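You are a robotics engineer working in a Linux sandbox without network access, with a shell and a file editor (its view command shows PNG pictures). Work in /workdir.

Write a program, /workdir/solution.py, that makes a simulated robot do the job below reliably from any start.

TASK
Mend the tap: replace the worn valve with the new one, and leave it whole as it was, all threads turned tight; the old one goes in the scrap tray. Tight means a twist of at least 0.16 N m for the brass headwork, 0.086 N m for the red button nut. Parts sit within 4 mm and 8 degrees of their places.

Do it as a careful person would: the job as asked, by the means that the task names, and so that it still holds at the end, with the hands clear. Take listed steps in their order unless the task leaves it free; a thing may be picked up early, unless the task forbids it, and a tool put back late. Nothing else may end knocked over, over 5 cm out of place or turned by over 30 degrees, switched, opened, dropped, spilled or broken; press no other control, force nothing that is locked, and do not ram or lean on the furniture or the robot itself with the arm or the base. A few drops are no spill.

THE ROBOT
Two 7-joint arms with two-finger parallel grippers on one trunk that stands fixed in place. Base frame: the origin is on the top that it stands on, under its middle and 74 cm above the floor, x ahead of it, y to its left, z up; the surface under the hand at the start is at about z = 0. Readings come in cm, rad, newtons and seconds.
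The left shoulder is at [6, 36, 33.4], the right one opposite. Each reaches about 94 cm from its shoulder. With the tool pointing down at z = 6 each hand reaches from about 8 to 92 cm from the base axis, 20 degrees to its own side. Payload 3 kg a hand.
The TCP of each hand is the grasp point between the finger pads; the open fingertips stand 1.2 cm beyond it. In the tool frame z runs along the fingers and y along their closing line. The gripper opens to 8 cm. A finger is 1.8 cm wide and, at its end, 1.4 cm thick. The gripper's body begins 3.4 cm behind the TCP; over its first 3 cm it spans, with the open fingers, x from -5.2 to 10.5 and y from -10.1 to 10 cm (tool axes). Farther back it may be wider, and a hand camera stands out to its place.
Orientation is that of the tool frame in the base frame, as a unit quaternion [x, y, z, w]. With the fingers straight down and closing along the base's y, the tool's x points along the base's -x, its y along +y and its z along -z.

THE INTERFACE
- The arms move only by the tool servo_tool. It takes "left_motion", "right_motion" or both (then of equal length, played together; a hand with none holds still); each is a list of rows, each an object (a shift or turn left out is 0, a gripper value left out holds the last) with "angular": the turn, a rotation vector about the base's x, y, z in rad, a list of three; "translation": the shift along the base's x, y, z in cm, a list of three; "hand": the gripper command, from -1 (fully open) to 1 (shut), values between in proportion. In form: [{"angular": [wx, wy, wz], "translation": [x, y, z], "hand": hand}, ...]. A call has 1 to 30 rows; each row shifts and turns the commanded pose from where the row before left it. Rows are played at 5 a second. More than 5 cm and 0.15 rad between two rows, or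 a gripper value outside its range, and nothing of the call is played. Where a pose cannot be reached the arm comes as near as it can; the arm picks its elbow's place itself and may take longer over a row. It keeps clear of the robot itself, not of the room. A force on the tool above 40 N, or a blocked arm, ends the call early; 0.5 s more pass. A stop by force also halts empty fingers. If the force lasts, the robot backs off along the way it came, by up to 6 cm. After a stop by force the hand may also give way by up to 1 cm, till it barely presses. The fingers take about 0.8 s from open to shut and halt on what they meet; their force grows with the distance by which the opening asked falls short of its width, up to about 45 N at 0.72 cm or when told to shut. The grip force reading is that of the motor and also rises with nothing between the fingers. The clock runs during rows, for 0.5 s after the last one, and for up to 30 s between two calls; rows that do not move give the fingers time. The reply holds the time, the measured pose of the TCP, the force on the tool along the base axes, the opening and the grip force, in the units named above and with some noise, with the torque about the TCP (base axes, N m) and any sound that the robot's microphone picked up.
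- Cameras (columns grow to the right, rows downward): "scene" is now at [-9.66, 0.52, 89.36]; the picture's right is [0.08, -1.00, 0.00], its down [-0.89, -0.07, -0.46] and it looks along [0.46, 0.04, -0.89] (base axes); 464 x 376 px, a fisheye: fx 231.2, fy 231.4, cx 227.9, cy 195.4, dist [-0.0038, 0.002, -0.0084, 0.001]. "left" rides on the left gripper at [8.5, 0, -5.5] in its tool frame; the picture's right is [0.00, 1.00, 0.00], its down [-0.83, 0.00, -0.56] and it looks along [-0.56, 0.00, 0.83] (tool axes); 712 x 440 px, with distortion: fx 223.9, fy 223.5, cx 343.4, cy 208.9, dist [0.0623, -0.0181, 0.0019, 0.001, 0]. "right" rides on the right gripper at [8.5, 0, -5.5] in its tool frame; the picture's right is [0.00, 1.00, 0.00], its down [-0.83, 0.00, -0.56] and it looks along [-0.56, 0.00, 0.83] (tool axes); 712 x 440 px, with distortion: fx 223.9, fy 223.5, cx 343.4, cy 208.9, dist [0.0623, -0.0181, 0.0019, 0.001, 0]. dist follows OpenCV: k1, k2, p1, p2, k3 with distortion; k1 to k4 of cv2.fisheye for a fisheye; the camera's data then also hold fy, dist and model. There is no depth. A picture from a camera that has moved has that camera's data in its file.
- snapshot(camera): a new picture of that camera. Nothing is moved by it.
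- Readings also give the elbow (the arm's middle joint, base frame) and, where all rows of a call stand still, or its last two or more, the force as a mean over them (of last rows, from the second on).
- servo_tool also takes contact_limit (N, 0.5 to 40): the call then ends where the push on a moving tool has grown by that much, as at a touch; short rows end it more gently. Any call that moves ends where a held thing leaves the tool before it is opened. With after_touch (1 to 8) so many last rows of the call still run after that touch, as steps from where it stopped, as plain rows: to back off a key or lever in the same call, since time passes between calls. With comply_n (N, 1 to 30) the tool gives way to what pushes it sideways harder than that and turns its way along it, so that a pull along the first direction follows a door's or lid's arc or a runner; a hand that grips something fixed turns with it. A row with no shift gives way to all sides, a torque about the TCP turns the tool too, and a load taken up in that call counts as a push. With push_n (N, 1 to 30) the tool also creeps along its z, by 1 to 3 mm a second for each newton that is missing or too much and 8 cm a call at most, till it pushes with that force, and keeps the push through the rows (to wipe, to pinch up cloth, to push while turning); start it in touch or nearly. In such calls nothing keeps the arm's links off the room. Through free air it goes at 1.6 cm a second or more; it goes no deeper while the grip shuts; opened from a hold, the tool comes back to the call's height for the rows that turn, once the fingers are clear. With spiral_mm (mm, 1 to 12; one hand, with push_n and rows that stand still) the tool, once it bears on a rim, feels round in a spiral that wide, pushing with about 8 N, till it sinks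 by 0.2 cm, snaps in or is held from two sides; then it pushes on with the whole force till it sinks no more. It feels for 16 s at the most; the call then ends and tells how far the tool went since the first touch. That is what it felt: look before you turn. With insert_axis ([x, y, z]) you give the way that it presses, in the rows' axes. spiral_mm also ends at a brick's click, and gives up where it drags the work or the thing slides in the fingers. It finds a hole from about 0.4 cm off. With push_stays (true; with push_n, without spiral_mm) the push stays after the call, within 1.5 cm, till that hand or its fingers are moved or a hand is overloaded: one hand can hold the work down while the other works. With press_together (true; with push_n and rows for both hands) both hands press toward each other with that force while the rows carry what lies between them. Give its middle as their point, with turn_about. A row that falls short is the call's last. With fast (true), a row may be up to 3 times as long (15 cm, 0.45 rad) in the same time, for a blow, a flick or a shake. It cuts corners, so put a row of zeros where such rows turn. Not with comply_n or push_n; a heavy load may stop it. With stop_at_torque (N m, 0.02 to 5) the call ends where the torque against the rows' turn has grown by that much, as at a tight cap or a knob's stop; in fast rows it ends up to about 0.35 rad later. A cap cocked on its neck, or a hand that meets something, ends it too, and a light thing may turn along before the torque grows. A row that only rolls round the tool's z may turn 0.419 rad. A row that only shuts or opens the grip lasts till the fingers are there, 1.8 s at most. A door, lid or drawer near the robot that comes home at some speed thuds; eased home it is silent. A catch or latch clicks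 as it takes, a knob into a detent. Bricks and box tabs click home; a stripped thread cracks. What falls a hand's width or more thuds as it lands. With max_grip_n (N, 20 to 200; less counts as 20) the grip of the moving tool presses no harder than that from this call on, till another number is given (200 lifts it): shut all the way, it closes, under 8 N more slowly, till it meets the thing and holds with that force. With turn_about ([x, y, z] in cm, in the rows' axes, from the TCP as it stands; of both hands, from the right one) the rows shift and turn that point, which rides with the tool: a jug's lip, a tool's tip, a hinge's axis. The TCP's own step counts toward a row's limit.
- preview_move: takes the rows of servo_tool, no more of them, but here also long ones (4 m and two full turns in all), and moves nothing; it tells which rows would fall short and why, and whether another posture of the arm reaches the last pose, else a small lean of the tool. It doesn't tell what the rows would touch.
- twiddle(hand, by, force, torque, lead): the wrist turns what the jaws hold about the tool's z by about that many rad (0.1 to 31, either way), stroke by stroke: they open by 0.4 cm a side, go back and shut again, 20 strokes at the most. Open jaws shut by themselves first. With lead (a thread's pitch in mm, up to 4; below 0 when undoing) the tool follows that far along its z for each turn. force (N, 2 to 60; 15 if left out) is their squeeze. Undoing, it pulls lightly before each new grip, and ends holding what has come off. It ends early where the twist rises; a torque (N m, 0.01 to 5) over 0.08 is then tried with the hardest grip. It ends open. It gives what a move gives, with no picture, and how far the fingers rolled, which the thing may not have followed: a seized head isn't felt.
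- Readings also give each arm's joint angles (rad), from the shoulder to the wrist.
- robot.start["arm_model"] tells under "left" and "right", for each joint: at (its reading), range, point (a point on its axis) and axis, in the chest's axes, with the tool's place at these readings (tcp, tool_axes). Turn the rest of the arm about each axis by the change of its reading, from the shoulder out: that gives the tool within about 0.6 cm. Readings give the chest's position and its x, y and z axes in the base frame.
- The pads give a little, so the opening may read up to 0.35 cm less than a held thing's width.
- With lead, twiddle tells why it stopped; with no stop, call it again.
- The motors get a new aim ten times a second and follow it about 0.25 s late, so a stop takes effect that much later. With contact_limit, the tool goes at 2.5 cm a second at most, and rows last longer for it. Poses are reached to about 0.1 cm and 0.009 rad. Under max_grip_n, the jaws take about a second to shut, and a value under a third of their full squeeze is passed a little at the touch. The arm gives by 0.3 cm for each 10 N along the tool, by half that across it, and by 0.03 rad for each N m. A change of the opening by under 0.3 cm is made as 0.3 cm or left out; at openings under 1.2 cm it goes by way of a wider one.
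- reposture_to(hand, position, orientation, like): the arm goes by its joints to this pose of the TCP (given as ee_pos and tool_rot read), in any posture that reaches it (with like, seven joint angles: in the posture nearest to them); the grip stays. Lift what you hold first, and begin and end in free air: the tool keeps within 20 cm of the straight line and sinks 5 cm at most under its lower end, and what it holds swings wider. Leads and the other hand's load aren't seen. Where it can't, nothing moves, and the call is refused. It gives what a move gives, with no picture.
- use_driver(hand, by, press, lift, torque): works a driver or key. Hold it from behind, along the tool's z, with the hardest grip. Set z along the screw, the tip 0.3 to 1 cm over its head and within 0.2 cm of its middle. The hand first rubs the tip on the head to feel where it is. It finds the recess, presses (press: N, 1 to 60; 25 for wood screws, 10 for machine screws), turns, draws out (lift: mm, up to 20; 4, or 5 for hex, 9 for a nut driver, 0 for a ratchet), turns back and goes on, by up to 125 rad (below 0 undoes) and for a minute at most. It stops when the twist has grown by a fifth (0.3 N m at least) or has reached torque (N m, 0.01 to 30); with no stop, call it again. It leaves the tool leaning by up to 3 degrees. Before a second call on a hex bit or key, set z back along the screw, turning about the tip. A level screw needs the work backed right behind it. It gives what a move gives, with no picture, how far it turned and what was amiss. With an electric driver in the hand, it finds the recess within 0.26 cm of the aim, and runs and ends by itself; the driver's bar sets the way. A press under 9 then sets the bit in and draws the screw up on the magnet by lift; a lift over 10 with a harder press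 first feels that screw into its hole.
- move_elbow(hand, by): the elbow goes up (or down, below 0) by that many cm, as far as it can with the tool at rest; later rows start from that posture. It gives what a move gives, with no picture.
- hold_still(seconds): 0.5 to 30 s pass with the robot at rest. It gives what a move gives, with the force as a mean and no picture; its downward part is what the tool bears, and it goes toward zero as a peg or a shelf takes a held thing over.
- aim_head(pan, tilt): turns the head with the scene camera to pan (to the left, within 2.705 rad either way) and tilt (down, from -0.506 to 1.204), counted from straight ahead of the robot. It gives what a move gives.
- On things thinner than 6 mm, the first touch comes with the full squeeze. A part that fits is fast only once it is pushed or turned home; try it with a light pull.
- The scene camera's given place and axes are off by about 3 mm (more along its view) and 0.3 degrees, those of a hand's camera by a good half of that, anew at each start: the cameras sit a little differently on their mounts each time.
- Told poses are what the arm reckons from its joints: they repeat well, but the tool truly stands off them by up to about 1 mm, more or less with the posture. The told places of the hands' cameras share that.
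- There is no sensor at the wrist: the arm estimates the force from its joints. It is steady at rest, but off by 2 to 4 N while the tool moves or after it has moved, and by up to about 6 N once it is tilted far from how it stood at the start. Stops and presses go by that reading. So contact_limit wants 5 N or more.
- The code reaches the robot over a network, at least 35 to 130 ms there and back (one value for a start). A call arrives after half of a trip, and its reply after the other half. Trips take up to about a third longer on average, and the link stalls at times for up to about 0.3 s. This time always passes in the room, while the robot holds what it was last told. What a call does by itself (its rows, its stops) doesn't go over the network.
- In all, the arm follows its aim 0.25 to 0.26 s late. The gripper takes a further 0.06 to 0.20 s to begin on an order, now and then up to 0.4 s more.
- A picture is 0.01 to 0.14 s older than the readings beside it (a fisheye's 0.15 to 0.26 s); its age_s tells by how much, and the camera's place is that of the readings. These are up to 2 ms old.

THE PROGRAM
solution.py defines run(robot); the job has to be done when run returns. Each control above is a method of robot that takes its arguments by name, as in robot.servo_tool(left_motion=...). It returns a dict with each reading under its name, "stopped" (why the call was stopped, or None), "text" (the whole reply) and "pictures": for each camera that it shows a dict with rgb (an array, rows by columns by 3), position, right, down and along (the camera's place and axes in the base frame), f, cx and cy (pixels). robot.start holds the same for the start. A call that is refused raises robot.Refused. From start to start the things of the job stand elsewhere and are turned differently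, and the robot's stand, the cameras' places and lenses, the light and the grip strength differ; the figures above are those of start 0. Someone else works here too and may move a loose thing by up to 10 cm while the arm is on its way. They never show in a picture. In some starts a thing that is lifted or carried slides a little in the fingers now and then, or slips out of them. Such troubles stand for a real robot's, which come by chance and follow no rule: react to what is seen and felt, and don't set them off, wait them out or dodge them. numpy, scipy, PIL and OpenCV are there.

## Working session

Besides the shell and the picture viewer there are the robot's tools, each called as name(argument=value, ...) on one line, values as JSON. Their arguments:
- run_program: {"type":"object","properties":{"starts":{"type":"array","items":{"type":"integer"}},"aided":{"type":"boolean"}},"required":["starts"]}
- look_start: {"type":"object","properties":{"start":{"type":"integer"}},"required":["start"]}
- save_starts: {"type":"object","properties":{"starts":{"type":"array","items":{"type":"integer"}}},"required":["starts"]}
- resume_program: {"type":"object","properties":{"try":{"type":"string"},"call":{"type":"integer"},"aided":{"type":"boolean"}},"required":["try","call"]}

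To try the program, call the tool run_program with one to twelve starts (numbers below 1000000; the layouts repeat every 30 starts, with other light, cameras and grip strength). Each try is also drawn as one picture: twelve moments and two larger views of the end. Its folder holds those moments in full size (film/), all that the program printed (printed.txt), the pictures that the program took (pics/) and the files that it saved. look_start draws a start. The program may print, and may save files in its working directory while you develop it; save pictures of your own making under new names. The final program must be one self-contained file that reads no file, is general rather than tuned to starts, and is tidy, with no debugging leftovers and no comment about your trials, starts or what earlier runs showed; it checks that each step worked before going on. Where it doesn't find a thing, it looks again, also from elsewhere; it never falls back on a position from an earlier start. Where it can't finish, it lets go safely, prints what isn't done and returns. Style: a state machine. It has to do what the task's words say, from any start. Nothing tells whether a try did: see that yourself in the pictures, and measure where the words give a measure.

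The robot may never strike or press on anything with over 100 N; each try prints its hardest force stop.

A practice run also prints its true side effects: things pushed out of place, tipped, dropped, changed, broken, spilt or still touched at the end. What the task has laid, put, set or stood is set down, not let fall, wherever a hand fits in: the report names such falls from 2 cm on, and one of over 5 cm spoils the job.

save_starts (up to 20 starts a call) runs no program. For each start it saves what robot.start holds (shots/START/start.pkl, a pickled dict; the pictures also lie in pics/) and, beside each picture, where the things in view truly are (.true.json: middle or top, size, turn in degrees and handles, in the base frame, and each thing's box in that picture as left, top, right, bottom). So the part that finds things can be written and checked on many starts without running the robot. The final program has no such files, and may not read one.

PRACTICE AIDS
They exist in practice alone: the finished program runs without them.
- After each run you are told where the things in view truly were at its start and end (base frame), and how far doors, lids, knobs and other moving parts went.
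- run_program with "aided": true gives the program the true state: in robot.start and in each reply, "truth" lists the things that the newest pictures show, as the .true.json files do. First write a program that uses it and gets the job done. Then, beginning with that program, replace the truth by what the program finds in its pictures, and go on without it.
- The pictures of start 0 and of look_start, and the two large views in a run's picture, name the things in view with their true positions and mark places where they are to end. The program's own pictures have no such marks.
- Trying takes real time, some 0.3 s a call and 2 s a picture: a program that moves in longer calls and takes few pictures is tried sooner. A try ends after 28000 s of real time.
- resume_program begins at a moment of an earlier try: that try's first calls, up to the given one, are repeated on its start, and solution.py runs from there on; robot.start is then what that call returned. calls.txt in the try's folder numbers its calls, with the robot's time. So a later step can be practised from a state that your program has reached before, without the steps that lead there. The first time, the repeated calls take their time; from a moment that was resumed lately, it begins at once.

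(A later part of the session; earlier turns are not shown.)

```bash
cd /workdir; head -c 29000 dev/s/e_job.py
```

```text
# --------------------------------------------------------------------------------------------------
# The job: a state machine. Each state is a method that returns the next state, or raises Trouble.
# --------------------------------------------------------------------------------------------------

STATIONS = [Pose(np.array([24.0, 0, 38]), 0.0), Pose(np.array([40.0, -20, 36]), 0.0), Pose(np.array([32.0, 20, 36]), 0.6)]
SPARE_STATIONS = [Pose(np.array([46.0, 0, 34]), 0.0), Pose(np.array([42.0, -8, 34]), 2.6), Pose(np.array([38.0, 16, 34]), 3.2)]
LIGHT, FULL = 22, 200
PATIENCE = 10


class Job:
    def __init__(self, robot):
        self.robot, self.arm, self.room = robot, Arm(robot, 'right'), Room()
        self.error = np.zeros(8)        # of the hand camera's told place
        self.surveyed = []              # the pictures from the stations, to compare later ones with
        self.part = NUT                 # the part that is being worked on
        self.hold = None                # how it sits in the hand, while it is carried
        self.sound = 0                  # how many parts on the tap are known to sit as they should in the end
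        self.unseen = []                # loose parts that have to be looked for
        self.handle_yaw = None          # of the handle as it was found, from the spout
        self.square_yaw = None          # of the spindle's square once the headwork is tight, from the spout
        self.troubles = Counter()

    def run(self):
        state = self.survey
        while state:
            try:
                state = state()
            except (Trouble, self.robot.Refused) as trouble:
                print(f'{self.part.name}: {trouble}')
                self.troubles[self.part] += 1
                lost_cause = self.troubles[self.part] > PATIENCE or not self.room.tray
                state = None if state == self.give_up else self.give_up if lost_cause else self.recover
        self.report()

    def report(self):
        undone = [f'the {part.name} is not fitted' for part in MENDED[self.sound:]]
        if not self.room.in_tray(WORN_VALVE):
            undone.insert(0, 'the worn valve is not in the scrap tray')
        print('Not done: ' + ', '.join(undone) if undone else 'The tap is mended and the worn valve is in the scrap tray.')

    # ---- States ----------------------------------------------------------------------------------

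    def survey(self):
        """Put the left hand aside and find the tap from above."""
        left = Arm(self.robot, 'left')
        left.move(left.pose.at(46))
        left.move(Pose(np.array([38.0, 50, 46]), 0.0))
        self.go(self.arm.pose.at(max(self.arm.pose.pos[2], 38)), width=8.0)
        for stations in (STATIONS, SPARE_STATIONS):
            for station in stations:
                self.go(station)
                self.surveyed.append(self.look().picture)
            views = self.survey_views()[-3:]
            button = find_button(views, [35, 5], 35)
            tap = button and locate(views, PLATE, Place(point(button.xy, PLATE_TOP)), 0.8, np.arange(0, TURN, 0.04))
            if tap and tap.score > 0.2:
                self.room.tap = replace(tap, middle=point(button.xy, PLATE_TOP))
                self.room.see_rest(views)
                return self.aim
        raise Trouble('the tap is not to be seen')

    def aim(self):
        """Look at the red button from all round, for the tap's axis and the camera's error; then find the rest."""
        room = self.room
        sightings = [(view, find_button([view], room.tap.xy, 2.5)) for view in self.survey_views()]
        for yaw, ahead, z in ((0.0, 5, 21), (1.6, 0, 19.5), (3.15, 5, 21), (3.15, 0, 19.5)):
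            self.fly(Pose(point(room.tap.xy + ahead * heading(yaw), z), yaw))
            view = self.look()
            sightings.append((view, find_button([view], room.tap.xy, 2.5)))
        if sum(button is not None for _, button in sightings[-4:]) < 3:
            raise Trouble('its red top does not show from near by')
        room.tap.middle[:2], self.error = fit_camera([(view, button) for view, button in sightings if button])
        views = self.survey_views()
        room.see_rest(views)
        if not (room.see_tray(views, [35, 0], 45) or room.see_tray(self.tour(SPARE_STATIONS), [35, 0], 45)):
            raise Trouble('the scrap tray is not to be seen')
        near = (room.board or room.tap).xy
        middle, _ = patch(views, BRASS, point(near, 1.2), 10 if room.board else 30, 1.8)
        room.loose[NEW_VALVE] = Place(point(middle, 2.5))
        return self.choose

    def choose(self):
        """Decide which part is next."""
        room = self.room
        self.ease_elbow()
        if self.unseen:
            self.part = self.unseen[0]
            return self.find
        if len(room.stack) > self.sound:
            self.part = room.stack[-1]
            return self.take
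        if not room.in_tray(WORN_VALVE) or self.sound < len(MENDED):
            self.part = MENDED[self.sound] if room.in_tray(WORN_VALVE) else WORN_VALVE
            return self.find
        return self.finish

    def take(self):
        """Put the fingers round the top part on the tap, and grip it unless it has to be unscrewed."""
        room, arm, part = self.room, self.arm, self.part
        yaw = self.near_yaw(arm.pose.yaw, room.tap.xy)
        if part is HANDLE:
            handle = self.see_on_tap()
            if self.handle_yaw is None:
                self.handle_yaw = handle.yaw - room.tap.yaw
            yaw = self.near_yaw(handle.yaw + QUARTER / 2, room.tap.xy, QUARTER)
        elif part.turns:
            yaw = arm.yaw_range(room.tap.xy)[0]
        foot = self.reach_round(yaw)
        if part.turns:
            return lambda: self.unscrew(foot)
        self.grip(part.width)
        self.come_off(foot)
        return self.set_down

    def unscrew(self, foot):
        """Undo the part stroke by stroke till it comes away. The grips also tell where the tap's axis is."""
        room, arm, part = self.room, self.arm, self.part
        low, high = arm.yaw_range(room.tap.xy)
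        stroke, grips = high - low, []
        left = TURN * (part.turns if foot < part.seat + 0.2 else 0)
        for count in range(2 * math.ceil(TURN * part.turns / stroke)):
            self.grip(part.width, FULL if count == 0 or left < -TURN else LIGHT)
            grips.append(Pose(arm.measured, arm.pose.yaw))
            if count == 0:
                self.turn(low + 0.5, step=0.1)
            self.turn(high, rise=part.pitch * np.clip(left, 0, stroke) / TURN)
            grips.append(Pose(arm.measured, arm.pose.yaw))
            self.centre_tap(grips)
            left -= stroke
            if left < 2.0 and self.comes_away():
                self.come_off(part.mouth + arm.measured[2] - grips[-1].pos[2])
                return self.set_down
            arm.open(part.opening)
            self.go(Pose(point(room.tap.xy, arm.pose.pos[2]), high))
            self.turn(low)
        raise Trouble('it does not come off its thread')

    def set_down(self):
        """Stand the held part, as upright as can be, on a free spot; the worn valve goes in the scrap tray."""
        room, arm, part, hold = self.room, self.arm, self.part, self.hold
        if part is WORN_VALVE:
            self.hover(self.first_in_reach(self.set_down_poses()))
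            if not room.see_tray([self.look()], room.tray.xy, 18):
                raise Trouble('the scrap tray does not show')
        pose = self.first_in_reach(self.set_down_poses())
        upright = hold.place(pose).tilt < 0.1
        clear = room.lowest(pose, hold.width)
        self.fly(pose.at(pose.pos[2] + 1.5))
        if not self.touch(max(pose.pos[2] - 0.8, clear - 0.2)) and clear < pose.pos[2] - 0.5:
            raise Trouble('there is nothing to stand it on')
        self.check_hold()
        room.loose[part] = hold.place(pose)
        self.let_go(min(hold.width + 1.6, 8.0))
        if part is WORN_VALVE or not upright:
            self.unseen.append(part)
        return self.choose

    def find(self):
        """See where and how the part lies: where it was last known to be, or else wherever it has got to."""
        room, part = self.room, self.part
        last = room.loose.pop(part, None)
        place = self.examine(last.xy) if last else None
        if place is None:
            print(f'{part.name}: looking for it')
            place = self.search(last.xy if last else room.tap.xy)
        room.loose[part] = place
        if part in self.unseen:
            self.unseen.remove(part)
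            if part not in MENDED[self.sound:][:1] or len(room.stack) > self.sound or not room.in_tray(WORN_VALVE):
                return self.choose
        return self.choose if part is WORN_VALVE and room.in_tray(part) else self.pick

    def pick(self):
        """Grip the part where it lies. A round one is gripped a second time, crosswise, which centres it."""
        room, arm, part = self.room, self.arm, self.part
        place = room.loose[part]
        width = part.width if place.tilt == 0 else part.side_grip[1]
        opening = part.opening if place.tilt == 0 else min(width + 1.8, 8.0)
        pose = self.first_in_reach(self.pick_poses(place, opening))
        self.fly(pose, opening)
        self.grip(width)
        crosswise = self.crosswise(pose, opening) if place.tilt == 0 else None
        if crosswise and arm.reaches([crosswise]):
            arm.open(opening)
            self.turn(crosswise.yaw)
            self.grip(width)
        if part is HANDLE and place.tilt == 0:
            place = replace(place, yaw=arm.pose.yaw + QUARTER / 2)
        self.hold = Hold.of(part, replace(place, middle=place.middle + point(arm.pose.pos - pose.pos, 0)), arm.pose, width)
        del room.loose[part]
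        self.lift()
        fits = part is not WORN_VALVE and place.tilt == 0 and (pose.lean == 0 or part is NEW_VALVE)
        return self.fit if fits else self.set_down

    def fit(self):
        """Lower the held part onto the tap by feel."""
        room, arm, part, hold = self.room, self.arm, self.part, self.hold
        self.hover(self.first_in_reach(self.fit_poses()))
        self.check_tap()
        pose = self.first_in_reach(self.fit_poses())
        self.fly(pose.at(pose.pos[2] + part.entry - part.mouth + 0.5))
        for spirals_left in (2, 1, 0):
            self.touch(pose.pos[2] - 0.5)
            self.check_hold()
            if arm.measured[2] < pose.pos[2] + 0.3:
                break
            if not spirals_left:
                raise Trouble('it does not go home')
            arm.play([{}] * 3, push_n=8, spiral_mm=3, insert_axis=[0, 0, -1])
            arm.adopt()
        if part.turns:
            return self.screw
        room.stack.append(part)
        self.let_go(part.opening)
        return self.check

    def screw(self):
        """Start the thread under a light push, and run the part down to a little short of its seat."""
        room, arm, part = self.room, self.arm, self.part
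        low, high = arm.yaw_range(room.tap.xy)
        left = TURN * part.turns - (arm.pose.yaw - low) - 1.0
        self.turn(low, push_n=4)
        if self.comes_away():
            raise Trouble('its thread does not take')
        room.stack.append(part)
        self.hold, grips = None, []
        while left > 0.3:
            arm.open(part.opening)
            self.go(Pose(point(room.tap.xy, arm.pose.pos[2]), low))
            self.turn(high)
            self.grip(part.width)
            grips.append(Pose(arm.measured, arm.pose.yaw))
            low = high - min(left, high - low)
            self.turn(low, rise=-part.pitch * (high - low) / TURN)
            grips.append(Pose(arm.measured, arm.pose.yaw))
            left -= high - low
        arm.open(part.opening)
        return self.tighten

    def tighten(self):
        """Turn the part till the wrist feels the twist that is called for."""
        room, arm, part = self.room, self.arm, self.part
        yaw = float(np.mean(arm.yaw_range(room.tap.xy)))
        for _ in range(part.turns + 1):
            self.reach_round(yaw)
            arm.use(self.robot.twiddle, by=TURN, force=25, torque=part.torque, lead=10 * part.pitch)
            if 'twist' in (arm.reading['stopped'] or ''):
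                arm.open(part.opening)
                return self.check
        raise Trouble('it does not get tight')

    def check(self):
        """Feel whether the part sits at its height."""
        room, part = self.room, self.part
        foot = self.feel(self.arm.pose.yaw)
        if foot is None:
            room.stack.remove(part)
            self.unseen.append(part)
            raise Trouble('it is not on the tap')
        if foot > part.seat + 0.25:
            raise Trouble('it sits too high')
        if part is HEADWORK:
            self.square_yaw = self.see_on_tap().yaw - room.tap.yaw
        self.sound += 1
        if self.sound == len(MENDED):
            self.unseen.append(WORN_VALVE)
        return self.choose

    def recover(self):
        """Get clear, and take stock: of the part in the hand, of the tap, and of a part that has fallen."""
        room, arm, part = self.room, self.arm, self.part
        arm.adopt()
        if self.hold and self.still_held():
            self.lift()
            return self.set_down
        fell, self.hold = self.hold is not None, None
        if fell:
            self.unseen.insert(0, part)
        fell_on_tap = fell and distance(arm.pose.pos, room.tap.xy) < 4 and part not in room.stack
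        if fell and not fell_on_tap:
            room.loose[part] = Place(point(arm.pose.pos, 0))
        self.let_go(max(arm.width, part.opening))
        self.hover(Pose(room.tap.middle, self.near_yaw(arm.pose.yaw, room.tap.xy)))
        self.check_tap()
        if fell_on_tap and self.feel(arm.pose.yaw) is not None:
            self.unseen.remove(part)
            room.stack.append(part)
        return self.choose

    def give_up(self):
        """Put down what is held, and get clear."""
        if self.hold and self.still_held():
            self.lift()
            self.set_down()
        elif self.room.tray:
            self.let_go(max(self.arm.width, self.part.opening))
        return self.finish if self.room.tray else None

    def finish(self):
        self.fly(STATIONS[1], 8.0)

    # ---- Moving ----------------------------------------------------------------------------------

    def go(self, pose, **options):
        if not self.arm.move(pose, **options):
            raise Trouble(self.arm.reading['stopped'])

    def turn(self, yaw, **options):
        if not self.arm.roll(yaw, **options):
            raise Trouble(self.arm.reading['stopped'])

    def near_yaw(self, yaw, xy, period=0.01):
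        """The yaw in the wrist's range that is nearest to the hand's own, and the same as yaw after a period."""
        low, high = self.arm.yaw_range(xy)
        middle = np.clip(self.arm.pose.yaw, low + 0.3 + period / 2, high - 0.3 - period / 2)
        return float(middle + wrap(yaw - middle, period))

    def yaws(self, xy, first=0.0, step=math.pi / 12):
        """The yaws in the wrist's range that are whole steps from the first, the nearest to the hand's own first."""
        low, high = self.arm.yaw_range(xy)
        return sorted(np.arange(low + (first - low) % step, high, step), key=lambda yaw: abs(yaw - self.arm.pose.yaw))

    def flight_level(self, pose):
        """The level at which the hand and its load can get over the pose from where they are."""
        start = self.arm.pose
        floor = TUB_TOP if distance(start.pos, pose.pos) > 10 else LOOSE_TOP
        return 0.7 + max(self.room.lowest(on_way, 8.0, floor, margin=1.2, hold=self.hold)
                         for on_way in [start, *start.way_to(pose, 14)])

    def first_in_reach(self, poses):
        for pose in poses:
            start, level = self.arm.pose, max(self.flight_level(pose), pose.pos[2])
            over = start.at(max(level, start.pos[2]))
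            if self.arm.reaches([over, *over.way_to(pose.at(level), 4), pose.at(pose.pos[2] - 0.3)]):
                return pose
        raise Trouble('the hand cannot get there')

    def hover(self, pose, opening=None):
        """Rise, and fly till the hand is over the pose."""
        arm = self.arm
        if distance(arm.pose.pos, pose.pos) + abs(arm.pose.yaw - pose.yaw) + abs(arm.pose.lean - pose.lean) > 0.6:
            level = self.flight_level(pose)
            if arm.pose.pos[2] < level:
                self.go(arm.pose.at(level))
            if abs(pose.yaw - arm.pose.yaw) > 1.2 and arm.pose.lean == 0 and distance(arm.pose.pos, self.room.tap.xy) < 6:
                self.turn(float(np.clip(pose.yaw, *arm.yaw_range(arm.pose.pos))))
            self.go(pose.at(max(level, pose.pos[2])), width=opening)
        else:
            self.go(pose.at(max(arm.pose.pos[2], pose.pos[2])), width=opening)
        if opening is not None and abs(arm.width - opening) > 0.3:
            arm.open(opening)
        self.check_hold()

    def fly(self, pose, opening=None):
        """Go to a pose from above. Where anything may be in the way, the hand sinks slowly and stops at a touch."""
        arm = self.arm
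        self.hover(pose, opening)
        safe = max(pose.pos[2], self.room.lowest(pose, arm.width, LOOSE_TOP, hold=self.hold))
        if arm.pose.pos[2] > safe + 0.05:
            self.go(pose.at(safe))
        if arm.pose.pos[2] > pose.pos[2] + 0.05:
            self.go(pose, step=0.5, contact_limit=9)

    def touch(self, z):
        """Lower the hand to z or till it meets something. Tells whether it met something."""
        arm, pose, rot = self.arm, self.arm.pose, self.arm.rot
        if z > pose.pos[2] - 0.02 or arm.move(pose.at(z), step=0.15, contact_limit=6):
            return False
        arm.pose, arm.rot = pose.at(arm.measured[2]), rot
        return True

    def lift(self):
        self.go(self.arm.pose.at(self.arm.pose.pos[2] + 1.5), step=0.5)
        self.check_hold()

    def let_go(self, opening):
        arm = self.arm
        arm.move(arm.pose.at(arm.pose.pos[2] + 0.03))
        self.hold = None
        arm.open(opening)
        clear = self.room.lowest(arm.pose, opening, LOOSE_TOP) + 0.3
        if clear > arm.pose.pos[2]:
            self.go(arm.pose.at(clear), step=2.0)

    def ease_elbow(self):
        """Bring the elbow back up, where much rolling has let it drift aside."""
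        arm = self.arm
        if abs(arm.joints[2]) > 0.55:
            self.fly(Pose(np.array([38.0, -10, 28]), self.near_yaw(arm.pose.yaw, np.array([38.0, -10]))))
            bearing = arm.bearing(arm.pose.pos)
            like = arm.joints * [0, 1, 0, 1, 0, 1, 0] + [bearing, 0, 0, 0, 0, 0, bearing - arm.pose.yaw]
            arm.use(self.robot.reposture_to, position=arm.pose.pos.tolist(), orientation=arm.pose.rot.as_quat().tolist(), like=like.tolist())

    # ---- Holding and feeling ---------------------------------------------------------------------

    def grip(self, width, force=LIGHT):
        self.arm.shut(force)
        if not -0.33 < self.arm.width - width < 0.45:
            raise Trouble('it is not between the fingers')

    def still_held(self):
        return self.arm.width > self.hold.width - 0.33

    def check_hold(self):
        if self.hold and not self.still_held():
            raise Trouble('it has slipped out of the fingers')

    def comes_away(self):
        """Whether the gripped part follows a light pull."""
        arm, pose, before = self.arm, self.arm.pose, self.arm.measured[2]
        arm.move(pose.at(before + 0.4), step=0.1, contact_limit=8)
        if arm.measured[2] - before > 0.22:
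            return True
        self.go(pose.at(before + 0.02))
        return False

    def come_off(self, foot):
        """Lift the gripped part, whose foot is at that level, off the tap."""
        arm, part = self.arm, self.part
        self.hold = Hold.of(part, Place(point(arm.pose.pos, foot + part.shape.height / 2)), arm.pose, part.width)
        self.room.stack.remove(part)
        self.lift()

    def feel(self, yaw):
        """The level of the part's foot on the tap, by a touch on its shoulder; None if it is not there."""
        part = self.part
        height, opening = part.shoulder
        seated = Pose(point(self.room.tap.xy, part.seat + height + TIP), yaw)
        self.hover(seated, opening)
        if not self.arm.move(seated.at(min(self.arm.pose.pos[2], seated.pos[2] + part.mouth - part.seat + 0.6)), step=0.4, contact_limit=7):
            return self.arm.measured[2] - TIP - height
        return self.arm.measured[2] - TIP - height if self.touch(seated.pos[2] - 0.5) else None

    def reach_round(self, yaw):
        """Put the open fingers round the part on the tap. Tells the level of its foot."""
        arm, part = self.arm, self.part
        self.hover(Pose(self.room.tap.middle, yaw))
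        self.check_tap()
        foot = self.feel(yaw)
        if foot is None:
            self.room.stack.remove(part)
            self.unseen.append(part)
            raise Trouble('it is not on the tap')
        foot = part.seat if foot < part.seat + 0.12 else foot
        self.go(Pose(point(self.room.tap.xy, arm.pose.pos[2] + 0.2), yaw))
        arm.open(part.opening)
        self.go(arm.pose.at(foot + part.grip), step=0.4, contact_limit=9)
        return foot

    def centre_tap(self, grips):
        """Each grip centres the hand on the tap's axis along its closing line; the pictures are put right to match."""
        closing = np.array([heading(grip.yaw + QUARTER) for grip in grips])
        offsets = [line @ (grip.pos[:2] - self.room.tap.xy) for line, grip in zip(closing, grips)]
        shift = np.linalg.lstsq(closing, offsets, rcond=0.2)[0]
        self.room.tap.middle[:2] += shift
        self.error[6:] += shift

    # ---- Choosing poses --------------------------------------------------------------------------

    def crosswise(self, pose, opening):
        """A clear pose at right angles to a straight grip on a round part, or None."""
        low, high = self.arm.yaw_range(pose.pos)
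        for turn in (QUARTER, -QUARTER):
            other = replace(pose, yaw=pose.yaw + turn)
            if self.part is not HANDLE and pose.lean == 0 and low < other.yaw < high and all(
                    self.room.lowest(on_way, opening, without=self.part) <= pose.pos[2] for on_way in pose.way_to(other, 5)):
                return other
        return None

    def pick_poses(self, place, opening):
        """Clear poses to grip the part in, the best first. A fallen part is taken with the hand leaning
        against the turn that will stand it up."""
        room, part, shape = self.room, self.part, self.part.shape
        ranked = []
        if place.tilt == 0:
            target = place.middle + [0, 0, part.grip - shape.height / 2]
            yaws = self.yaws(target, place.yaw + QUARTER / 2, QUARTER) if part is HANDLE else self.yaws(target, step=math.pi / 8)
            choices = [(yaw, lean, 10 * abs(lean)) for yaw, lean in product(yaws, (0.0, -0.2, -0.35, -0.5, -0.65))]
        else:
            target = place.put(np.array([0, 0, part.side_grip[0] - shape.height / 2]))
            step = math.pi if place.tilt < math.pi else QUARTER if part is HANDLE else math.pi / 6
            choices = []
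            for yaw, lean in product(self.yaws(target, place.yaw, step), np.arange(-0.9, 0.6, 0.07)):
                forward = math.cos(yaw - place.yaw) > 0 if place.tilt < math.pi else lean < 0
                choices.append((yaw, lean, 10 * (lean + 0.9 if forward else 0.55 - lean)))
        for yaw, lean, cost in choices:
            pose = Pose(target, yaw, lean)
            pose = pose.at(max(target[2], place.middle[2] - shape.rest(place.tilt) + 0.12 + TIP * math.cos(lean) + 0.9 * abs(math.sin(lean))))
            margins = [margin for margin in (0.3, 0.0, -0.3) if room.lowest(pose, opening, margin=margin, without=part) <= pose.pos[2]]
            if margins:
                single = place.tilt == 0 and not self.crosswise(pose, opening)
                ranked.append((cost - 4 * margins[0] + single + 0.1 * abs(yaw - self.arm.pose.yaw), pose))
        return [pose for _, pose in sorted(ranked, key=lambda entry: entry[0])]

    def set_down_poses(self):
        """Clear poses in which the held part stands on a free spot, those that leave it most upright first."""
        room, hold, arm = self.room, self.hold, self.arm
        if self.part is WORN_VALVE:
            outward = heading(arm.bearing(room.tray.xy))
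            spots, floor = [room.tray.xy + out * outward for out in (1.5, 3.0, -1.5)], TRAY_FLOOR
        else:
            spots, floor = room.free_spots(self.part)[self.troubles[self.part]::12][:6], 0.0
        leans = sorted(np.round(np.arange(-1.5, 0.95, 0.05), 2) + 0.0, key=lambda lean: hold.place(Pose(np.zeros(3), 0.0, lean)).tilt)
        for lean, spot in product(leans, spots):
            for yaw in self.yaws(spot, arm.pose.yaw, math.pi / 6):
                pose = hold.pose(spot, floor, yaw, lean)
                if room.lowest(pose, min(hold.width + 1.6, 8.0)) <= pose.pos[2] + (0.05 if abs(lean) < 0.3 else 0.6):
                    yield pose

    def fit_poses(self):
        """Poses in which the held part stands on the tap, turned as it should be."""
        room, arm, part, hold = self.room, self.arm, self.part, self.hold
        high = arm.yaw_range(room.tap.xy)[1]
        if part is HANDLE:
            yaws = [self.near_yaw(room.tap.yaw + self.square_yaw - hold.spin, room.tap.xy, QUARTER)]
        elif part is HEADWORK:
            yaws = [high - 0.2 - (high - 0.2 - room.tap.yaw - self.handle_yaw + hold.spin) % QUARTER]
        else:
            yaws = [high - 0.8] if part.turns else [self.near_yaw(arm.pose.yaw, room.tap.xy), *self.yaws(room.tap.xy)]
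        return [hold.pose(room.tap.xy, part.mouth, yaw, arm.pose.lean) for yaw in yaws]

    # ---- Looking ---------------------------------------------------------------------------------

    def look(self):
        return View(self.robot.snapshot(camera='right')['pictures']['right'], self.error)

    def survey_views(self):
        return [View(picture, self.error) for picture in self.surveyed]

    def tour(self, stations):
        views = []
        for station in stations:
            self.fly(station, 8.0)
            views.append(self.look())
        return views

    def look_at(self, xy, floor, shy_of=()):
        """A near view of the part at xy; with shy_of, a slanting one from another side than those yaws."""
        def poses():
            for lean, ahead in [(0.0, 6.0), (0.0, 0.0), (-0.3, 0.0), (-0.6, 0.0)][bool(shy_of):]:
                for yaw in self.yaws(xy, self.arm.pose.yaw, math.pi / 6):
                    if all(abs(wrap(yaw - other)) > 1.8 for other in shy_of):
                        height = self.part.shape.height
                        pose = Pose(point(xy, floor + height / 2) - orientation(yaw, lean).apply([ahead, 0, 7.5 + height / 5]), yaw, lean)
                        lowest = self.room.lowest(pose, 8.0, LOOSE_TOP) + 0.1
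                        if lowest < pose.pos[2] + 6:
                            yield pose.at(max(pose.pos[2], lowest))

        self.fly(self.first_in_reach(poses()), 8.0)
        return self.look()

    def see_on_tap(self):
        room, part = self.room, self.part
        place = find_part([self.look_at(room.tap.xy, part.seat)], part.shape, room.tap.xy, [part.seat], 0.5, tilts=[0.0])
        if place.score < 0.25:
            raise Trouble('it does not show on the tap')
        return place

    def check_tap(self):
        """From over the tap: see that its plate is where it was, and follow it if it has been moved."""
        room, view = self.room, self.look()
        tap = locate([view], PLATE, room.tap, 0.5, [room.tap.yaw], cell=0.1)
        if tap.score < 0.3:
            tap = locate([view], PLATE, room.tap, 12, room.tap.yaw + np.arange(-0.8, 0.8, 0.03), cell=0.15)
        if tap.score > 0.3 and distance(tap.xy, room.tap.xy) > 0.35:
            room.tap = tap

    def examine(self, xy):
        """The part's place if it lies near xy, or None. Unless it plainly stands upright it is seen from three sides."""
        room, shape = self.room, self.part.shape
        views = [self.look_at(xy, room.levels(xy)[-1])]
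        yaws = [self.arm.pose.yaw]
        place = find_part(views, shape, xy, room.levels(xy), 2.5)
        if place.score > 0.3 and (place.tilt > 0 or place.score < 0.5):
            for _ in range(2):
                try:
                    views.append(self.look_at(place.xy, room.levels(place.xy)[-1], yaws))
                    yaws.append(self.arm.pose.yaw)
                except Trouble:
                    break
        place = find_part(views, shape, place.xy, room.levels(place.xy), 1.0)
        return place if place.score > 0.36 and room.could_lie_at(place.xy, self
```

```bash
cd /workdir; tail -c +29001 dev/s/e_job.py; cat dev/s/z_dev.py
```

```text
.part, views[0]) else None

    def search(self, near):
        """Look over the table for the part: first for what has changed since the survey, then for anything small."""
        room, part, tried = self.room, self.part, []
        for stations, earlier in ((STATIONS, self.survey_views()), (SPARE_STATIONS, [None] * 3)):
            views = self.tour(stations)
            room.see_tray(views, room.tray.xy, 18)
            places = []
            for view, before in zip(views, earlier):
                spots = [xy for xy in oddities(view, before, point(near, 0.6), 45) if room.could_lie_at(xy, part, view)]
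                places += [find_part([view], part.shape, xy, room.levels(xy)[-1:], part.shape.span - 1, 0.1) for xy in spots[:8]]
            for place in sorted(places, key=lambda place: 0.003 * distance(place.xy, near) - place.score):
                if place.score > 0.25 and len(tried) < 12 and all(distance(place.xy, xy) > 2 for xy in tried):
                    tried.append(place.xy)
                    try:
                        found = self.examine(place.xy)
                    except Trouble:
                        continue
                    if found:
                        return found
        self.troubles[part] += PATIENCE // 2
        raise Trouble('it is nowhere to be seen')


def run(robot):
    Job(robot).run()


# ---- development harness ----
import pickle, time, traceback
LOG = open('log.txt', 'w')
def log(*a):
    print(*a, file=LOG); LOG.flush()
def r2(v, n=2): return np.round(np.asarray(v, float), n).tolist()
TRUE = {NUT: 'red button nut', HANDLE: 'cross handle', COLLAR: 'black spindle collar', COVER: 'bell cover', HEADWORK: 'brass headwork', NEW_VALVE: 'new valve', WORN_VALVE: 'worn valve'}

class Spy:
    def __init__(s, robot):
        s.r = robot; s.start = robot.start; s.Refused = robot.Refused; s.T = {}; s.n = 0; s.t = 0; s.job = None; s.state = ''; s.previews = 0
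        s.note(robot.start)
    def note(s, rep):
        for t in rep.get('truth', []) or []: s.T[t['name']] = dict(t, seen=s.n)
        s.t = rep.get('t', s.t)
    def snapshot(s, camera):
        rep = s.r.snapshot(camera=camera); s.n += 1; s.note(rep)
        pic = dict(rep['pictures'][camera]); ok, pic['rgb'] = cv2.imencode('.png', pic['rgb'])
        pickle.dump(dict(pic=pic, truth=rep.get('truth'), known=dict(s.T), error=s.job.error.copy(), tap=s.job.room.tap and (s.job.room.tap.middle.copy(), s.job.room.tap.yaw)), open('%03d_%s.pk' % (s.n, s.state), 'wb'))
        return rep
    def preview_move(s, **k):
        s.previews += 1; return s.r.preview_move(**k)
    def __getattr__(s, name):
        f = getattr(s.r, name)
        def call(**k):
            rep = f(**k); s.note(rep)
            rows = k.get('right_motion'); opts = {a: b for a, b in k.items() if 'motion' not in a}
            if 'left_motion' not in k:
                log('      . %6.1f' % rep['t'], name[:5], len(rows or []), [r['hand'] for r in rows or [] if 'hand' in r] or '', opts or '', r2(rep['right_ee_pos']), 'F', rep['right_wrist_force'], 'T', rep['right_ft_torque'][2], 'w', rep['right_grip_width'], 'q', r2(rep['right_joint angles'], 1), (rep['stopped'] or '')[:90], *[l for l in rep['text'].split('\n') if l.startswith(('fingers', 'strokes', 'sound', 'heard', 'the right tool'))])
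            return rep
        return call

def truth(spy, part):
    t = spy.T.get(TRUE[part])
    return '-' if not t else '%s yaw %s tilt %s%s' % (t['centre'], t['yaw'], t.get('tilt'), '' if t['seen'] == spy.n else ' (old)')
def show(p): return p and '%s yaw %d tilt %d score %.2f' % (r2(p.middle), math.degrees(p.yaw), math.degrees(p.tilt), p.score)

def spied(name, after=None):
    plain = getattr(Job, name)
    def state(self, *a, **k):
        spy = self.robot
        if after is None:
            spy.state = name + '_' + self.part.name.split()[-1]
            if name != 'choose': log('%6.1f' % spy.t, name.upper(), self.part.name, 'previews', spy.previews, 'cpu %.0f' % time.process_time())
        try: out = plain(self, *a, **k)
        except (Trouble, spy.Refused) as e:
            log('   TROUBLE in', name, ':', str(e)[:200]); raise
        if after: log('  ', name, after(self, out, *a))
        return out
    setattr(Job, name, state)
for _n in ('survey', 'aim', 'choose', 'take', 'unscrew', 'set_down', 'find', 'pick', 'fit', 'screw', 'tighten', 'check', 'recover', 'give_up', 'finish'): spied(_n)
spied('examine', lambda s, out, xy: '%s -> %s | true %s' % (r2(xy, 1), show(out), truth(s.robot, s.part)))
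spied('see_on_tap', lambda s, out: '%s | true %s' % (show(out), truth(s.robot, s.part)))
spied('feel', lambda s, out, yaw: 'foot-seat %s' % (out and round(out - s.part.seat, 2)))
spied('first_in_reach', lambda s, p, poses: '%s yaw %.2f lean %.2f' % (r2(p.pos), p.yaw, p.lean))
spied('check_tap', lambda s, out: '%s | true part %s' % (show(s.room.tap), truth(s.robot, s.part)))
spied('centre_tap', lambda s, out, g: '%s shift %s' % (r2(s.room.tap.xy), r2(s.error[6:])))
_locate = locate
def locate(views, shape, guess, reach, *a, **k):
    out = _locate(views, shape, guess, reach, *a, **k)
    if shape is not BUTTON: log('      locate', [n for n in ('PLATE', 'TRAY', 'BOARD', 'TUB', 'LEAFLET') if globals()[n] is shape][0], show(out))
    return out
_find_part = find_part
def find_part(views, *a, **k):
    out = _find_part(views, *a, **k); log('      find_part', len(views), show(out)); return out

def run(robot):
    spy = Spy(robot); job = spy.job = Job(spy)
    try: job.run()
    except Exception:
        log(traceback.format_exc()); print(traceback.format_exc()[-900:])
    log('END', spy.t, 'troubles', {p.name: n for p, n in job.troubles.items()})
```

```bash
cd /workdir; grep -v "^      " runs/025_start33/log.txt | cut -c1-220
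```

```text
   0.0 SURVEY red button nut previews 0 cpu 1
  11.7 AIM red button nut previews 0 cpu 9
  40.2 TAKE red button nut previews 0 cpu 17
   check_tap [25.67, 16.04, 2.3] yaw 252 tilt 0 score 0.56 | true part [25.5, 15.9, 15.6] yaw -17.0 tilt 0
   feel foot-seat 0.11
  54.6 UNSCREW red button nut previews 0 cpu 17
   centre_tap [25.6, 15.99] shift [-0.08, -0.05]
   centre_tap [25.59, 15.99] shift [-0.08, -0.05]
   centre_tap [25.59, 15.99] shift [-0.08, -0.05]
   centre_tap [25.59, 15.99] shift [-0.08, -0.05]
   centre_tap [25.59, 15.99] shift [-0.08, -0.05]
   centre_tap [25.59, 15.99] shift [-0.08, -0.05]
   centre_tap [25.59, 15.99] shift [-0.09, -0.04]
   centre_tap [25.59, 15.99] shift [-0.08, -0.05]
 131.9 SET_DOWN red button nut previews 0 cpu 17
   first_in_reach [39.67, 13.04, 1.49] yaw 3.94 lean 0.00
 152.2 TAKE cross handle previews 1 cpu 17
   first_in_reach [20.28, 13.19, 22.11] yaw 3.63 lean 0.00
   see_on_tap [25.59, 16.01, 14.35] yaw 73 tilt 0 score 0.73 | true [25.5, 15.9, 14.4] yaw -17.0 tilt 0
   check_tap [25.59, 15.99, 2.3] yaw 252 tilt 0 score 0.56 | true part [25.5, 15.9, 14.4] yaw -17.0 tilt 0
   feel foot-seat 0.08
 171.0 SET_DOWN cross handle previews 2 cpu 17
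   first_in_reach [36.67, 4.04, 1.38] yaw 3.64 lean 0.00
 184.2 TAKE spindle collar previews 3 cpu 17
   check_tap [25.59, 15.99, 2.3] yaw 252 tilt 0 score 0.56 | true part [25.5, 15.9, 13.1] yaw -17.0 tilt 0
   feel foot-seat 0.04
 200.1 SET_DOWN spindle collar previews 3 cpu 18
   first_in_reach [40.67, 19.04, 1.4] yaw 4.16 lean 0.00
 214.7 TAKE bell cover previews 4 cpu 18
   check_tap [25.59, 15.99, 2.3] yaw 252 tilt 0 score 0.56 | true part [25.5, 15.9, 11.0] yaw -17.0 tilt 0
   feel foot-seat 0.1
 230.4 SET_DOWN bell cover previews 4 cpu 18
   first_in_reach [28.67, -1.96, 2.8] yaw 4.16 lean 0.00
 244.0 TAKE brass headwork previews 5 cpu 18
   check_tap [25.59, 15.99, 2.3] yaw 252 tilt 0 score 0.56 | true part [25.5, 15.9, 12.3] yaw -17.0 tilt 0
   feel foot-seat 0.06
 264.8 UNSCREW brass headwork previews 5 cpu 18
   centre_tap [25.58, 16.0] shift [-0.09, -0.04]
   centre_tap [25.58, 16.0] shift [-0.09, -0.04]
   centre_tap [25.59, 16.01] shift [-0.09, -0.03]
   centre_tap [25.6, 16.0] shift [-0.07, -0.04]
 304.8 SET_DOWN brass headwork previews 5 cpu 18
   first_in_reach [48.67, -12.96, 3.67] yaw 3.41 lean 0.00
 326.1 TAKE worn valve previews 6 cpu 18
   check_tap [25.6, 16.0, 2.3] yaw 252 tilt 0 score 0.56 | true part [25.5, 15.9, 9.8] yaw -17.0 tilt 0
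   feel foot-seat 0.06
 341.2 SET_DOWN worn valve previews 6 cpu 18
   first_in_reach [35.7, -15.93, 3.3] yaw 3.41 lean 0.00
   first_in_reach [36.24, -16.35, 3.3] yaw 3.41 lean 0.00
 356.4 FIND worn valve previews 8 cpu 19
   first_in_reach [30.46, -17.96, 10.21] yaw 3.41 lean 0.00
   examine [36.2, -16.4] -> [36.31, -16.28, 2.05] yaw 0 tilt 0 score 0.79 | true [36.2, -16.3, 2.1] yaw -17.0 tilt 0
 359.0 FIND new valve previews 9 cpu 19
   first_in_reach [22.13, 28.7, 9.81] yaw 3.41 lean 0.00
   examine [27.9, 30.3] -> [27.79, 30.89, 1.65] yaw 7 tilt 0 score 0.91 | true [27.7, 30.8, 1.7] yaw 120.0 tilt 0
 365.9 PICK new valve previews 10 cpu 20
   first_in_reach [27.79, 30.89, 2.9] yaw 3.53 lean 0.00
 380.2 FIT new valve previews 12 cpu 20
   first_in_reach [25.6, 16.0, 11.0] yaw 1.96 lean 0.00
   check_tap [25.6, 16.0, 2.3] yaw 252 tilt 0 score 0.56 | true part [25.5, 15.9, 13.8] yaw 122.0 tilt 0
   first_in_reach [25.6, 16.0, 11.0] yaw 1.96 lean 0.00
 410.2 CHECK new valve previews 14 cpu 20
   feel foot-seat 0.06
 419.3 FIND brass headwork previews 14 cpu 21
   first_in_reach [46.41, -7.41, 12.19] yaw 1.96 lean 0.00
   examine [48.7, -13.0] -> [48.63, -12.98, 3.35] yaw 152 tilt 0 score 0.58 | true [48.6, -13.0, 3.3] yaw -30.0 tilt 0
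 421.4 PICK brass headwork previews 15 cpu 21
   first_in_reach [48.63, -12.98, 3.6] yaw 1.96 lean 0.00
 436.1 FIT brass headwork previews 17 cpu 22
   first_in_reach [25.6, 16.0, 13.1] yaw 3.73 lean 0.00
   check_tap [25.6, 16.0, 2.3] yaw 252 tilt 0 score 0.56 | true part [25.5, 16.0, 15.9] yaw 167.0 tilt 0
   first_in_reach [25.6, 16.0, 13.1] yaw 3.73 lean 0.00
 449.9 SCREW brass headwork previews 19 cpu 22
 486.8 TIGHTEN brass headwork previews 19 cpu 22
   check_tap [25.6, 16.0, 2.3] yaw 252 tilt 0 score 0.56 | true part [25.5, 15.9, 12.3] yaw -133.0 tilt 0
   feel foot-seat 0.1
   check_tap [25.8, 15.7, 2.3] yaw 253 tilt 0 score 0.47 | true part [25.5, 15.9, 12.3] yaw 173.0 tilt 0
   feel foot-seat 0.06
   check_tap [25.8, 15.7, 2.3] yaw 253 tilt 0 score 0.47 | true part [25.5, 15.9, 12.3] yaw 173.0 tilt 0
   feel foot-seat 0.06
   check_tap [25.8, 15.7, 2.3] yaw 253 tilt 0 score 0.47 | true part [25.5, 15.9, 12.3] yaw 172.0 tilt 0
   feel foot-seat 0.08
   TROUBLE in tighten : it does not get tight
 663.3 RECOVER brass headwork previews 19 cpu 23
   check_tap [25.8, 15.7, 2.3] yaw 253 tilt 0 score 0.47 | true part [25.5, 15.9, 12.3] yaw 172.0 tilt 0
 667.2 TAKE brass headwork previews 19 cpu 23
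   check_tap [25.52, 15.95, 2.3] yaw 252 tilt 0 score 0.59 | true part [25.5, 15.9, 12.3] yaw 172.0 tilt 0
   feel foot-seat 0.08
 681.1 UNSCREW brass headwork previews 19 cpu 23
   centre_tap [25.58, 15.98] shift [-0.0, -0.01]
   centre_tap [25.57, 15.99] shift [-0.02, 0.0]
   centre_tap [25.57, 15.99] shift [-0.01, -0.0]
   centre_tap [25.56, 16.0] shift [-0.03, 0.01]
 720.7 SET_DOWN brass headwork previews 19 cpu 23
   first_in_reach [48.67, -13.96, 3.65] yaw 3.41 lean 0.00
 740.3 FIND brass headwork previews 20 cpu 23
   first_in_reach [42.9, -15.59, 12.19] yaw 3.42 lean 0.00
   examine [48.7, -14.0] -> [48.79, -13.86, 3.35] yaw 149 tilt 0 score 0.56 | true [48.6, -14.0, 3.3] yaw 150.0 tilt 0
 742.8 PICK brass headwork previews 21 cpu 24
   first_in_reach [48.79, -13.86, 3.6] yaw 3.53 lean 0.00
 756.8 FIT brass headwork previews 23 cpu 24
   first_in_reach [25.56, 16.0, 13.1] yaw 3.78 lean 0.00
   check_tap [25.56, 16.0, 2.3] yaw 252 tilt 0 score 0.59 | true part [25.4, 16.0, 15.9] yaw -105.0 tilt 1
   first_in_reach [25.56, 16.0, 13.1] yaw 3.78 lean 0.00
 768.1 SCREW brass headwork previews 25 cpu 25
 806.6 TIGHTEN brass headwork previews 25 cpu 25
   check_tap [25.74, 16.35, 2.3] yaw 253 tilt 0 score 0.57 | true part [25.5, 15.9, 12.3] yaw -35.0 tilt 0
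   feel foot-seat 0.13
 847.0 CHECK brass headwork previews 25 cpu 25
   feel foot-seat 0.09
   first_in_reach [22.93, 21.65, 21.09] yaw 2.06 lean 0.00
   see_on_tap [25.74, 16.02, 12.25] yaw 84 tilt 0 score 0.46 | true [25.5, 15.9, 12.3] yaw -94.0 tilt 0
 853.6 FIND bell cover previews 26 cpu 25
   first_in_reach [25.86, 3.33, 9.6] yaw 2.06 lean 0.00
   examine [28.7, -2.0] -> [28.81, -1.87, 1.5] yaw 1 tilt 0 score 0.80 | true [28.7, -2.0, 1.5] yaw -17.0 tilt 0
 857.1 PICK bell cover previews 27 cpu 26
   first_in_reach [28.81, -1.87, 2.8] yaw 1.96 lean 0.00
 870.5 FIT bell cover previews 29 cpu 27
   first_in_reach [25.74, 16.35, 12.3] yaw 3.53 lean 0.00
   check_tap [25.74, 16.35, 2.3] yaw 253 tilt 0 score 0.57 | true part [25.8, 16.2, 18.0] yaw -16.0 tilt 0
   first_in_reach [25.74, 16.35, 12.3] yaw 3.53 lean 0.00
 895.7 CHECK bell cover previews 31 cpu 27
   feel foot-seat 1.34
   TROUBLE in check : it sits too high
 900.1 RECOVER bell cover previews 31 cpu 27
   check_tap [25.74, 16.35, 2.3] yaw 253 tilt 0 score 0.57 | true part [25.5, 16.0, 11.0] yaw -17.0 tilt 0
 903.9 TAKE bell cover previews 31 cpu 27
   check_tap [25.74, 16.35, 2.3] yaw 253 tilt 0 score 0.57 | true part [25.5, 16.0, 11.0] yaw -17.0 tilt 0
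   feel foot-seat 0.11
 918.0 SET_DOWN bell cover previews 31 cpu 27
   first_in_reach [28.67, -1.96, 2.8] yaw 3.01 lean 0.00
 932.9 FIND bell cover previews 32 cpu 27
   first_in_reach [22.72, -1.19, 9.6] yaw 3.01 lean 0.00
   examine [28.7, -2.0] -> [28.51, -1.79, 1.5] yaw 0 tilt 0 score 0.59 | true [28.3, -1.9, 1.5] yaw -48.0 tilt 0
 934.8 PICK bell cover previews 33 cpu 28
   first_in_reach [28.51, -1.79, 2.8] yaw 3.14 lean 0.00
 948.3 FIT bell cover previews 35 cpu 28
   first_in_reach [25.74, 16.35, 12.3] yaw 1.57 lean 0.00
   check_tap [25.74, 16.35, 2.3] yaw 253 tilt 0 score 0.57 | true part [25.7, 16.3, 18.1] yaw -49.0 tilt 0
   first_in_reach [25.74, 16.35, 12.3] yaw 1.57 lean 0.00
 970.2 CHECK bell cover previews 37 cpu 29
   feel foot-seat 0.11
 976.6 FIND spindle collar previews 37 cpu 29
   first_in_reach [40.66, 25.04, 8.5] yaw 1.57 lean 0.00
   examine [40.7, 19.0] -> [40.69, 19.07, 0.6] yaw 0 tilt 0 score 0.67 | true [40.6, 19.0, 0.6] yaw 13.0 tilt 0
 980.8 PICK spindle collar previews 38 cpu 29
   first_in_reach [40.69, 19.07, 1.4] yaw 2.36 lean 0.00
 992.4 FIT spindle collar previews 39 cpu 29
   first_in_reach [25.74, 16.35, 13.9] yaw 2.36 lean 0.00
   check_tap [25.87, 15.81, 2.3] yaw 252 tilt 0 score 0.46 | true part [25.6, 16.3, 17.2] yaw 12.0 tilt 0
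   first_in_reach [25.87, 15.81, 13.9] yaw 2.36 lean 0.00
1011.8 CHECK spindle collar previews 41 cpu 29
   feel foot-seat 0.08
1016.5 FIND cross handle previews 41 cpu 29
   first_in_reach [32.47, 8.32, 8.41] yaw 2.35 lean 0.00
   examine [36.7, 4.0] -> [36.72, 4.0, 0.65] yaw 73 tilt 0 score 0.70 | true [36.6, 3.9, 0.7] yaw -17.0 tilt 0
1019.9 PICK cross handle previews 42 cpu 30
   first_in_reach [36.72, 4.0, 1.38] yaw 2.06 lean 0.00
1030.6 FIT cross handle previews 43 cpu 30
   first_in_reach [25.87, 15.81, 15.08] yaw 2.26 lean 0.00
   check_tap [25.87, 15.81, 2.3] yaw 252 tilt 0 score 0.46 | true part [25.7, 15.8, 17.2] yaw -5.0 tilt 0
   first_in_reach [25.87, 15.81, 15.08] yaw 2.26 lean 0.00
1047.1 CHECK cross handle previews 45 cpu 30
   feel foot-seat 0.11
1052.7 FIND red button nut previews 45 cpu 30
   first_in_reach [35.84, 17.65, 12.6] yaw 2.26 lean 0.00
   examine [39.7, 13.0] -> [39.87, 12.99, 0.6] yaw 1 tilt 0 score 1.11 | true [39.7, 13.0, 0.6] yaw 95.0 tilt 0
1056.1 PICK red button nut previews 46 cpu 30
   first_in_reach [39.87, 12.99, 1.42] yaw 2.36 lean 0.00
1066.7 FIT red button nut previews 47 cpu 31
   first_in_reach [25.87, 15.81, 16.99] yaw 3.65 lean 0.00
   check_tap [25.62, 16.08, 2.3] yaw 252 tilt 0 score 0.53 | true part [25.8, 15.7, 17.2] yaw 169.0 tilt 0
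   first_in_reach [25.62, 16.08, 16.99] yaw 3.66 lean 0.00
1074.8 SCREW red button nut previews 49 cpu 31
1150.4 TIGHTEN red button nut previews 49 cpu 31
   check_tap [25.62, 16.08, 2.3] yaw 252 tilt 0 score 0.53 | true part [25.5, 15.9, 15.6] yaw -123.0 tilt 0
   feel foot-seat -0.18
1172.7 CHECK red button nut previews 49 cpu 31
   feel foot-seat -0.08
1177.5 FIND worn valve previews 49 cpu 31
   first_in_reach [36.81, -10.3, 10.21] yaw 1.49 lean 0.00
   TROUBLE in examine : stopped in row 1 (right hand): the held thing left the tool; the commanded pose is now the measured one
   TROUBLE in find : stopped in row 1 (right hand): the held thing left the tool; the commanded pose is now the measured one
1178.5 RECOVER worn valve previews 50 cpu 31
   check_tap [25.62, 16.08, 2.3] yaw 252 tilt 0 score 0.53 | true part [36.2, -16.3, 2.1] yaw -17.0 tilt 0 (old)
1182.2 FIND worn valve previews 50 cpu 31
   first_in_reach [41.36, -12.87, 10.21] yaw 0.60 lean 0.00
   examine [36.4, -16.3] -> [36.3, -16.26, 2.05] yaw 0 tilt 0 score 0.74 | true [36.2, -16.3, 2.1] yaw -17.0 tilt 0
1200.7 FINISH worn valve previews 51 cpu 35
END 1203.4 troubles {'brass headwork': 1, 'bell cover': 1, 'worn valve': 1}
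```

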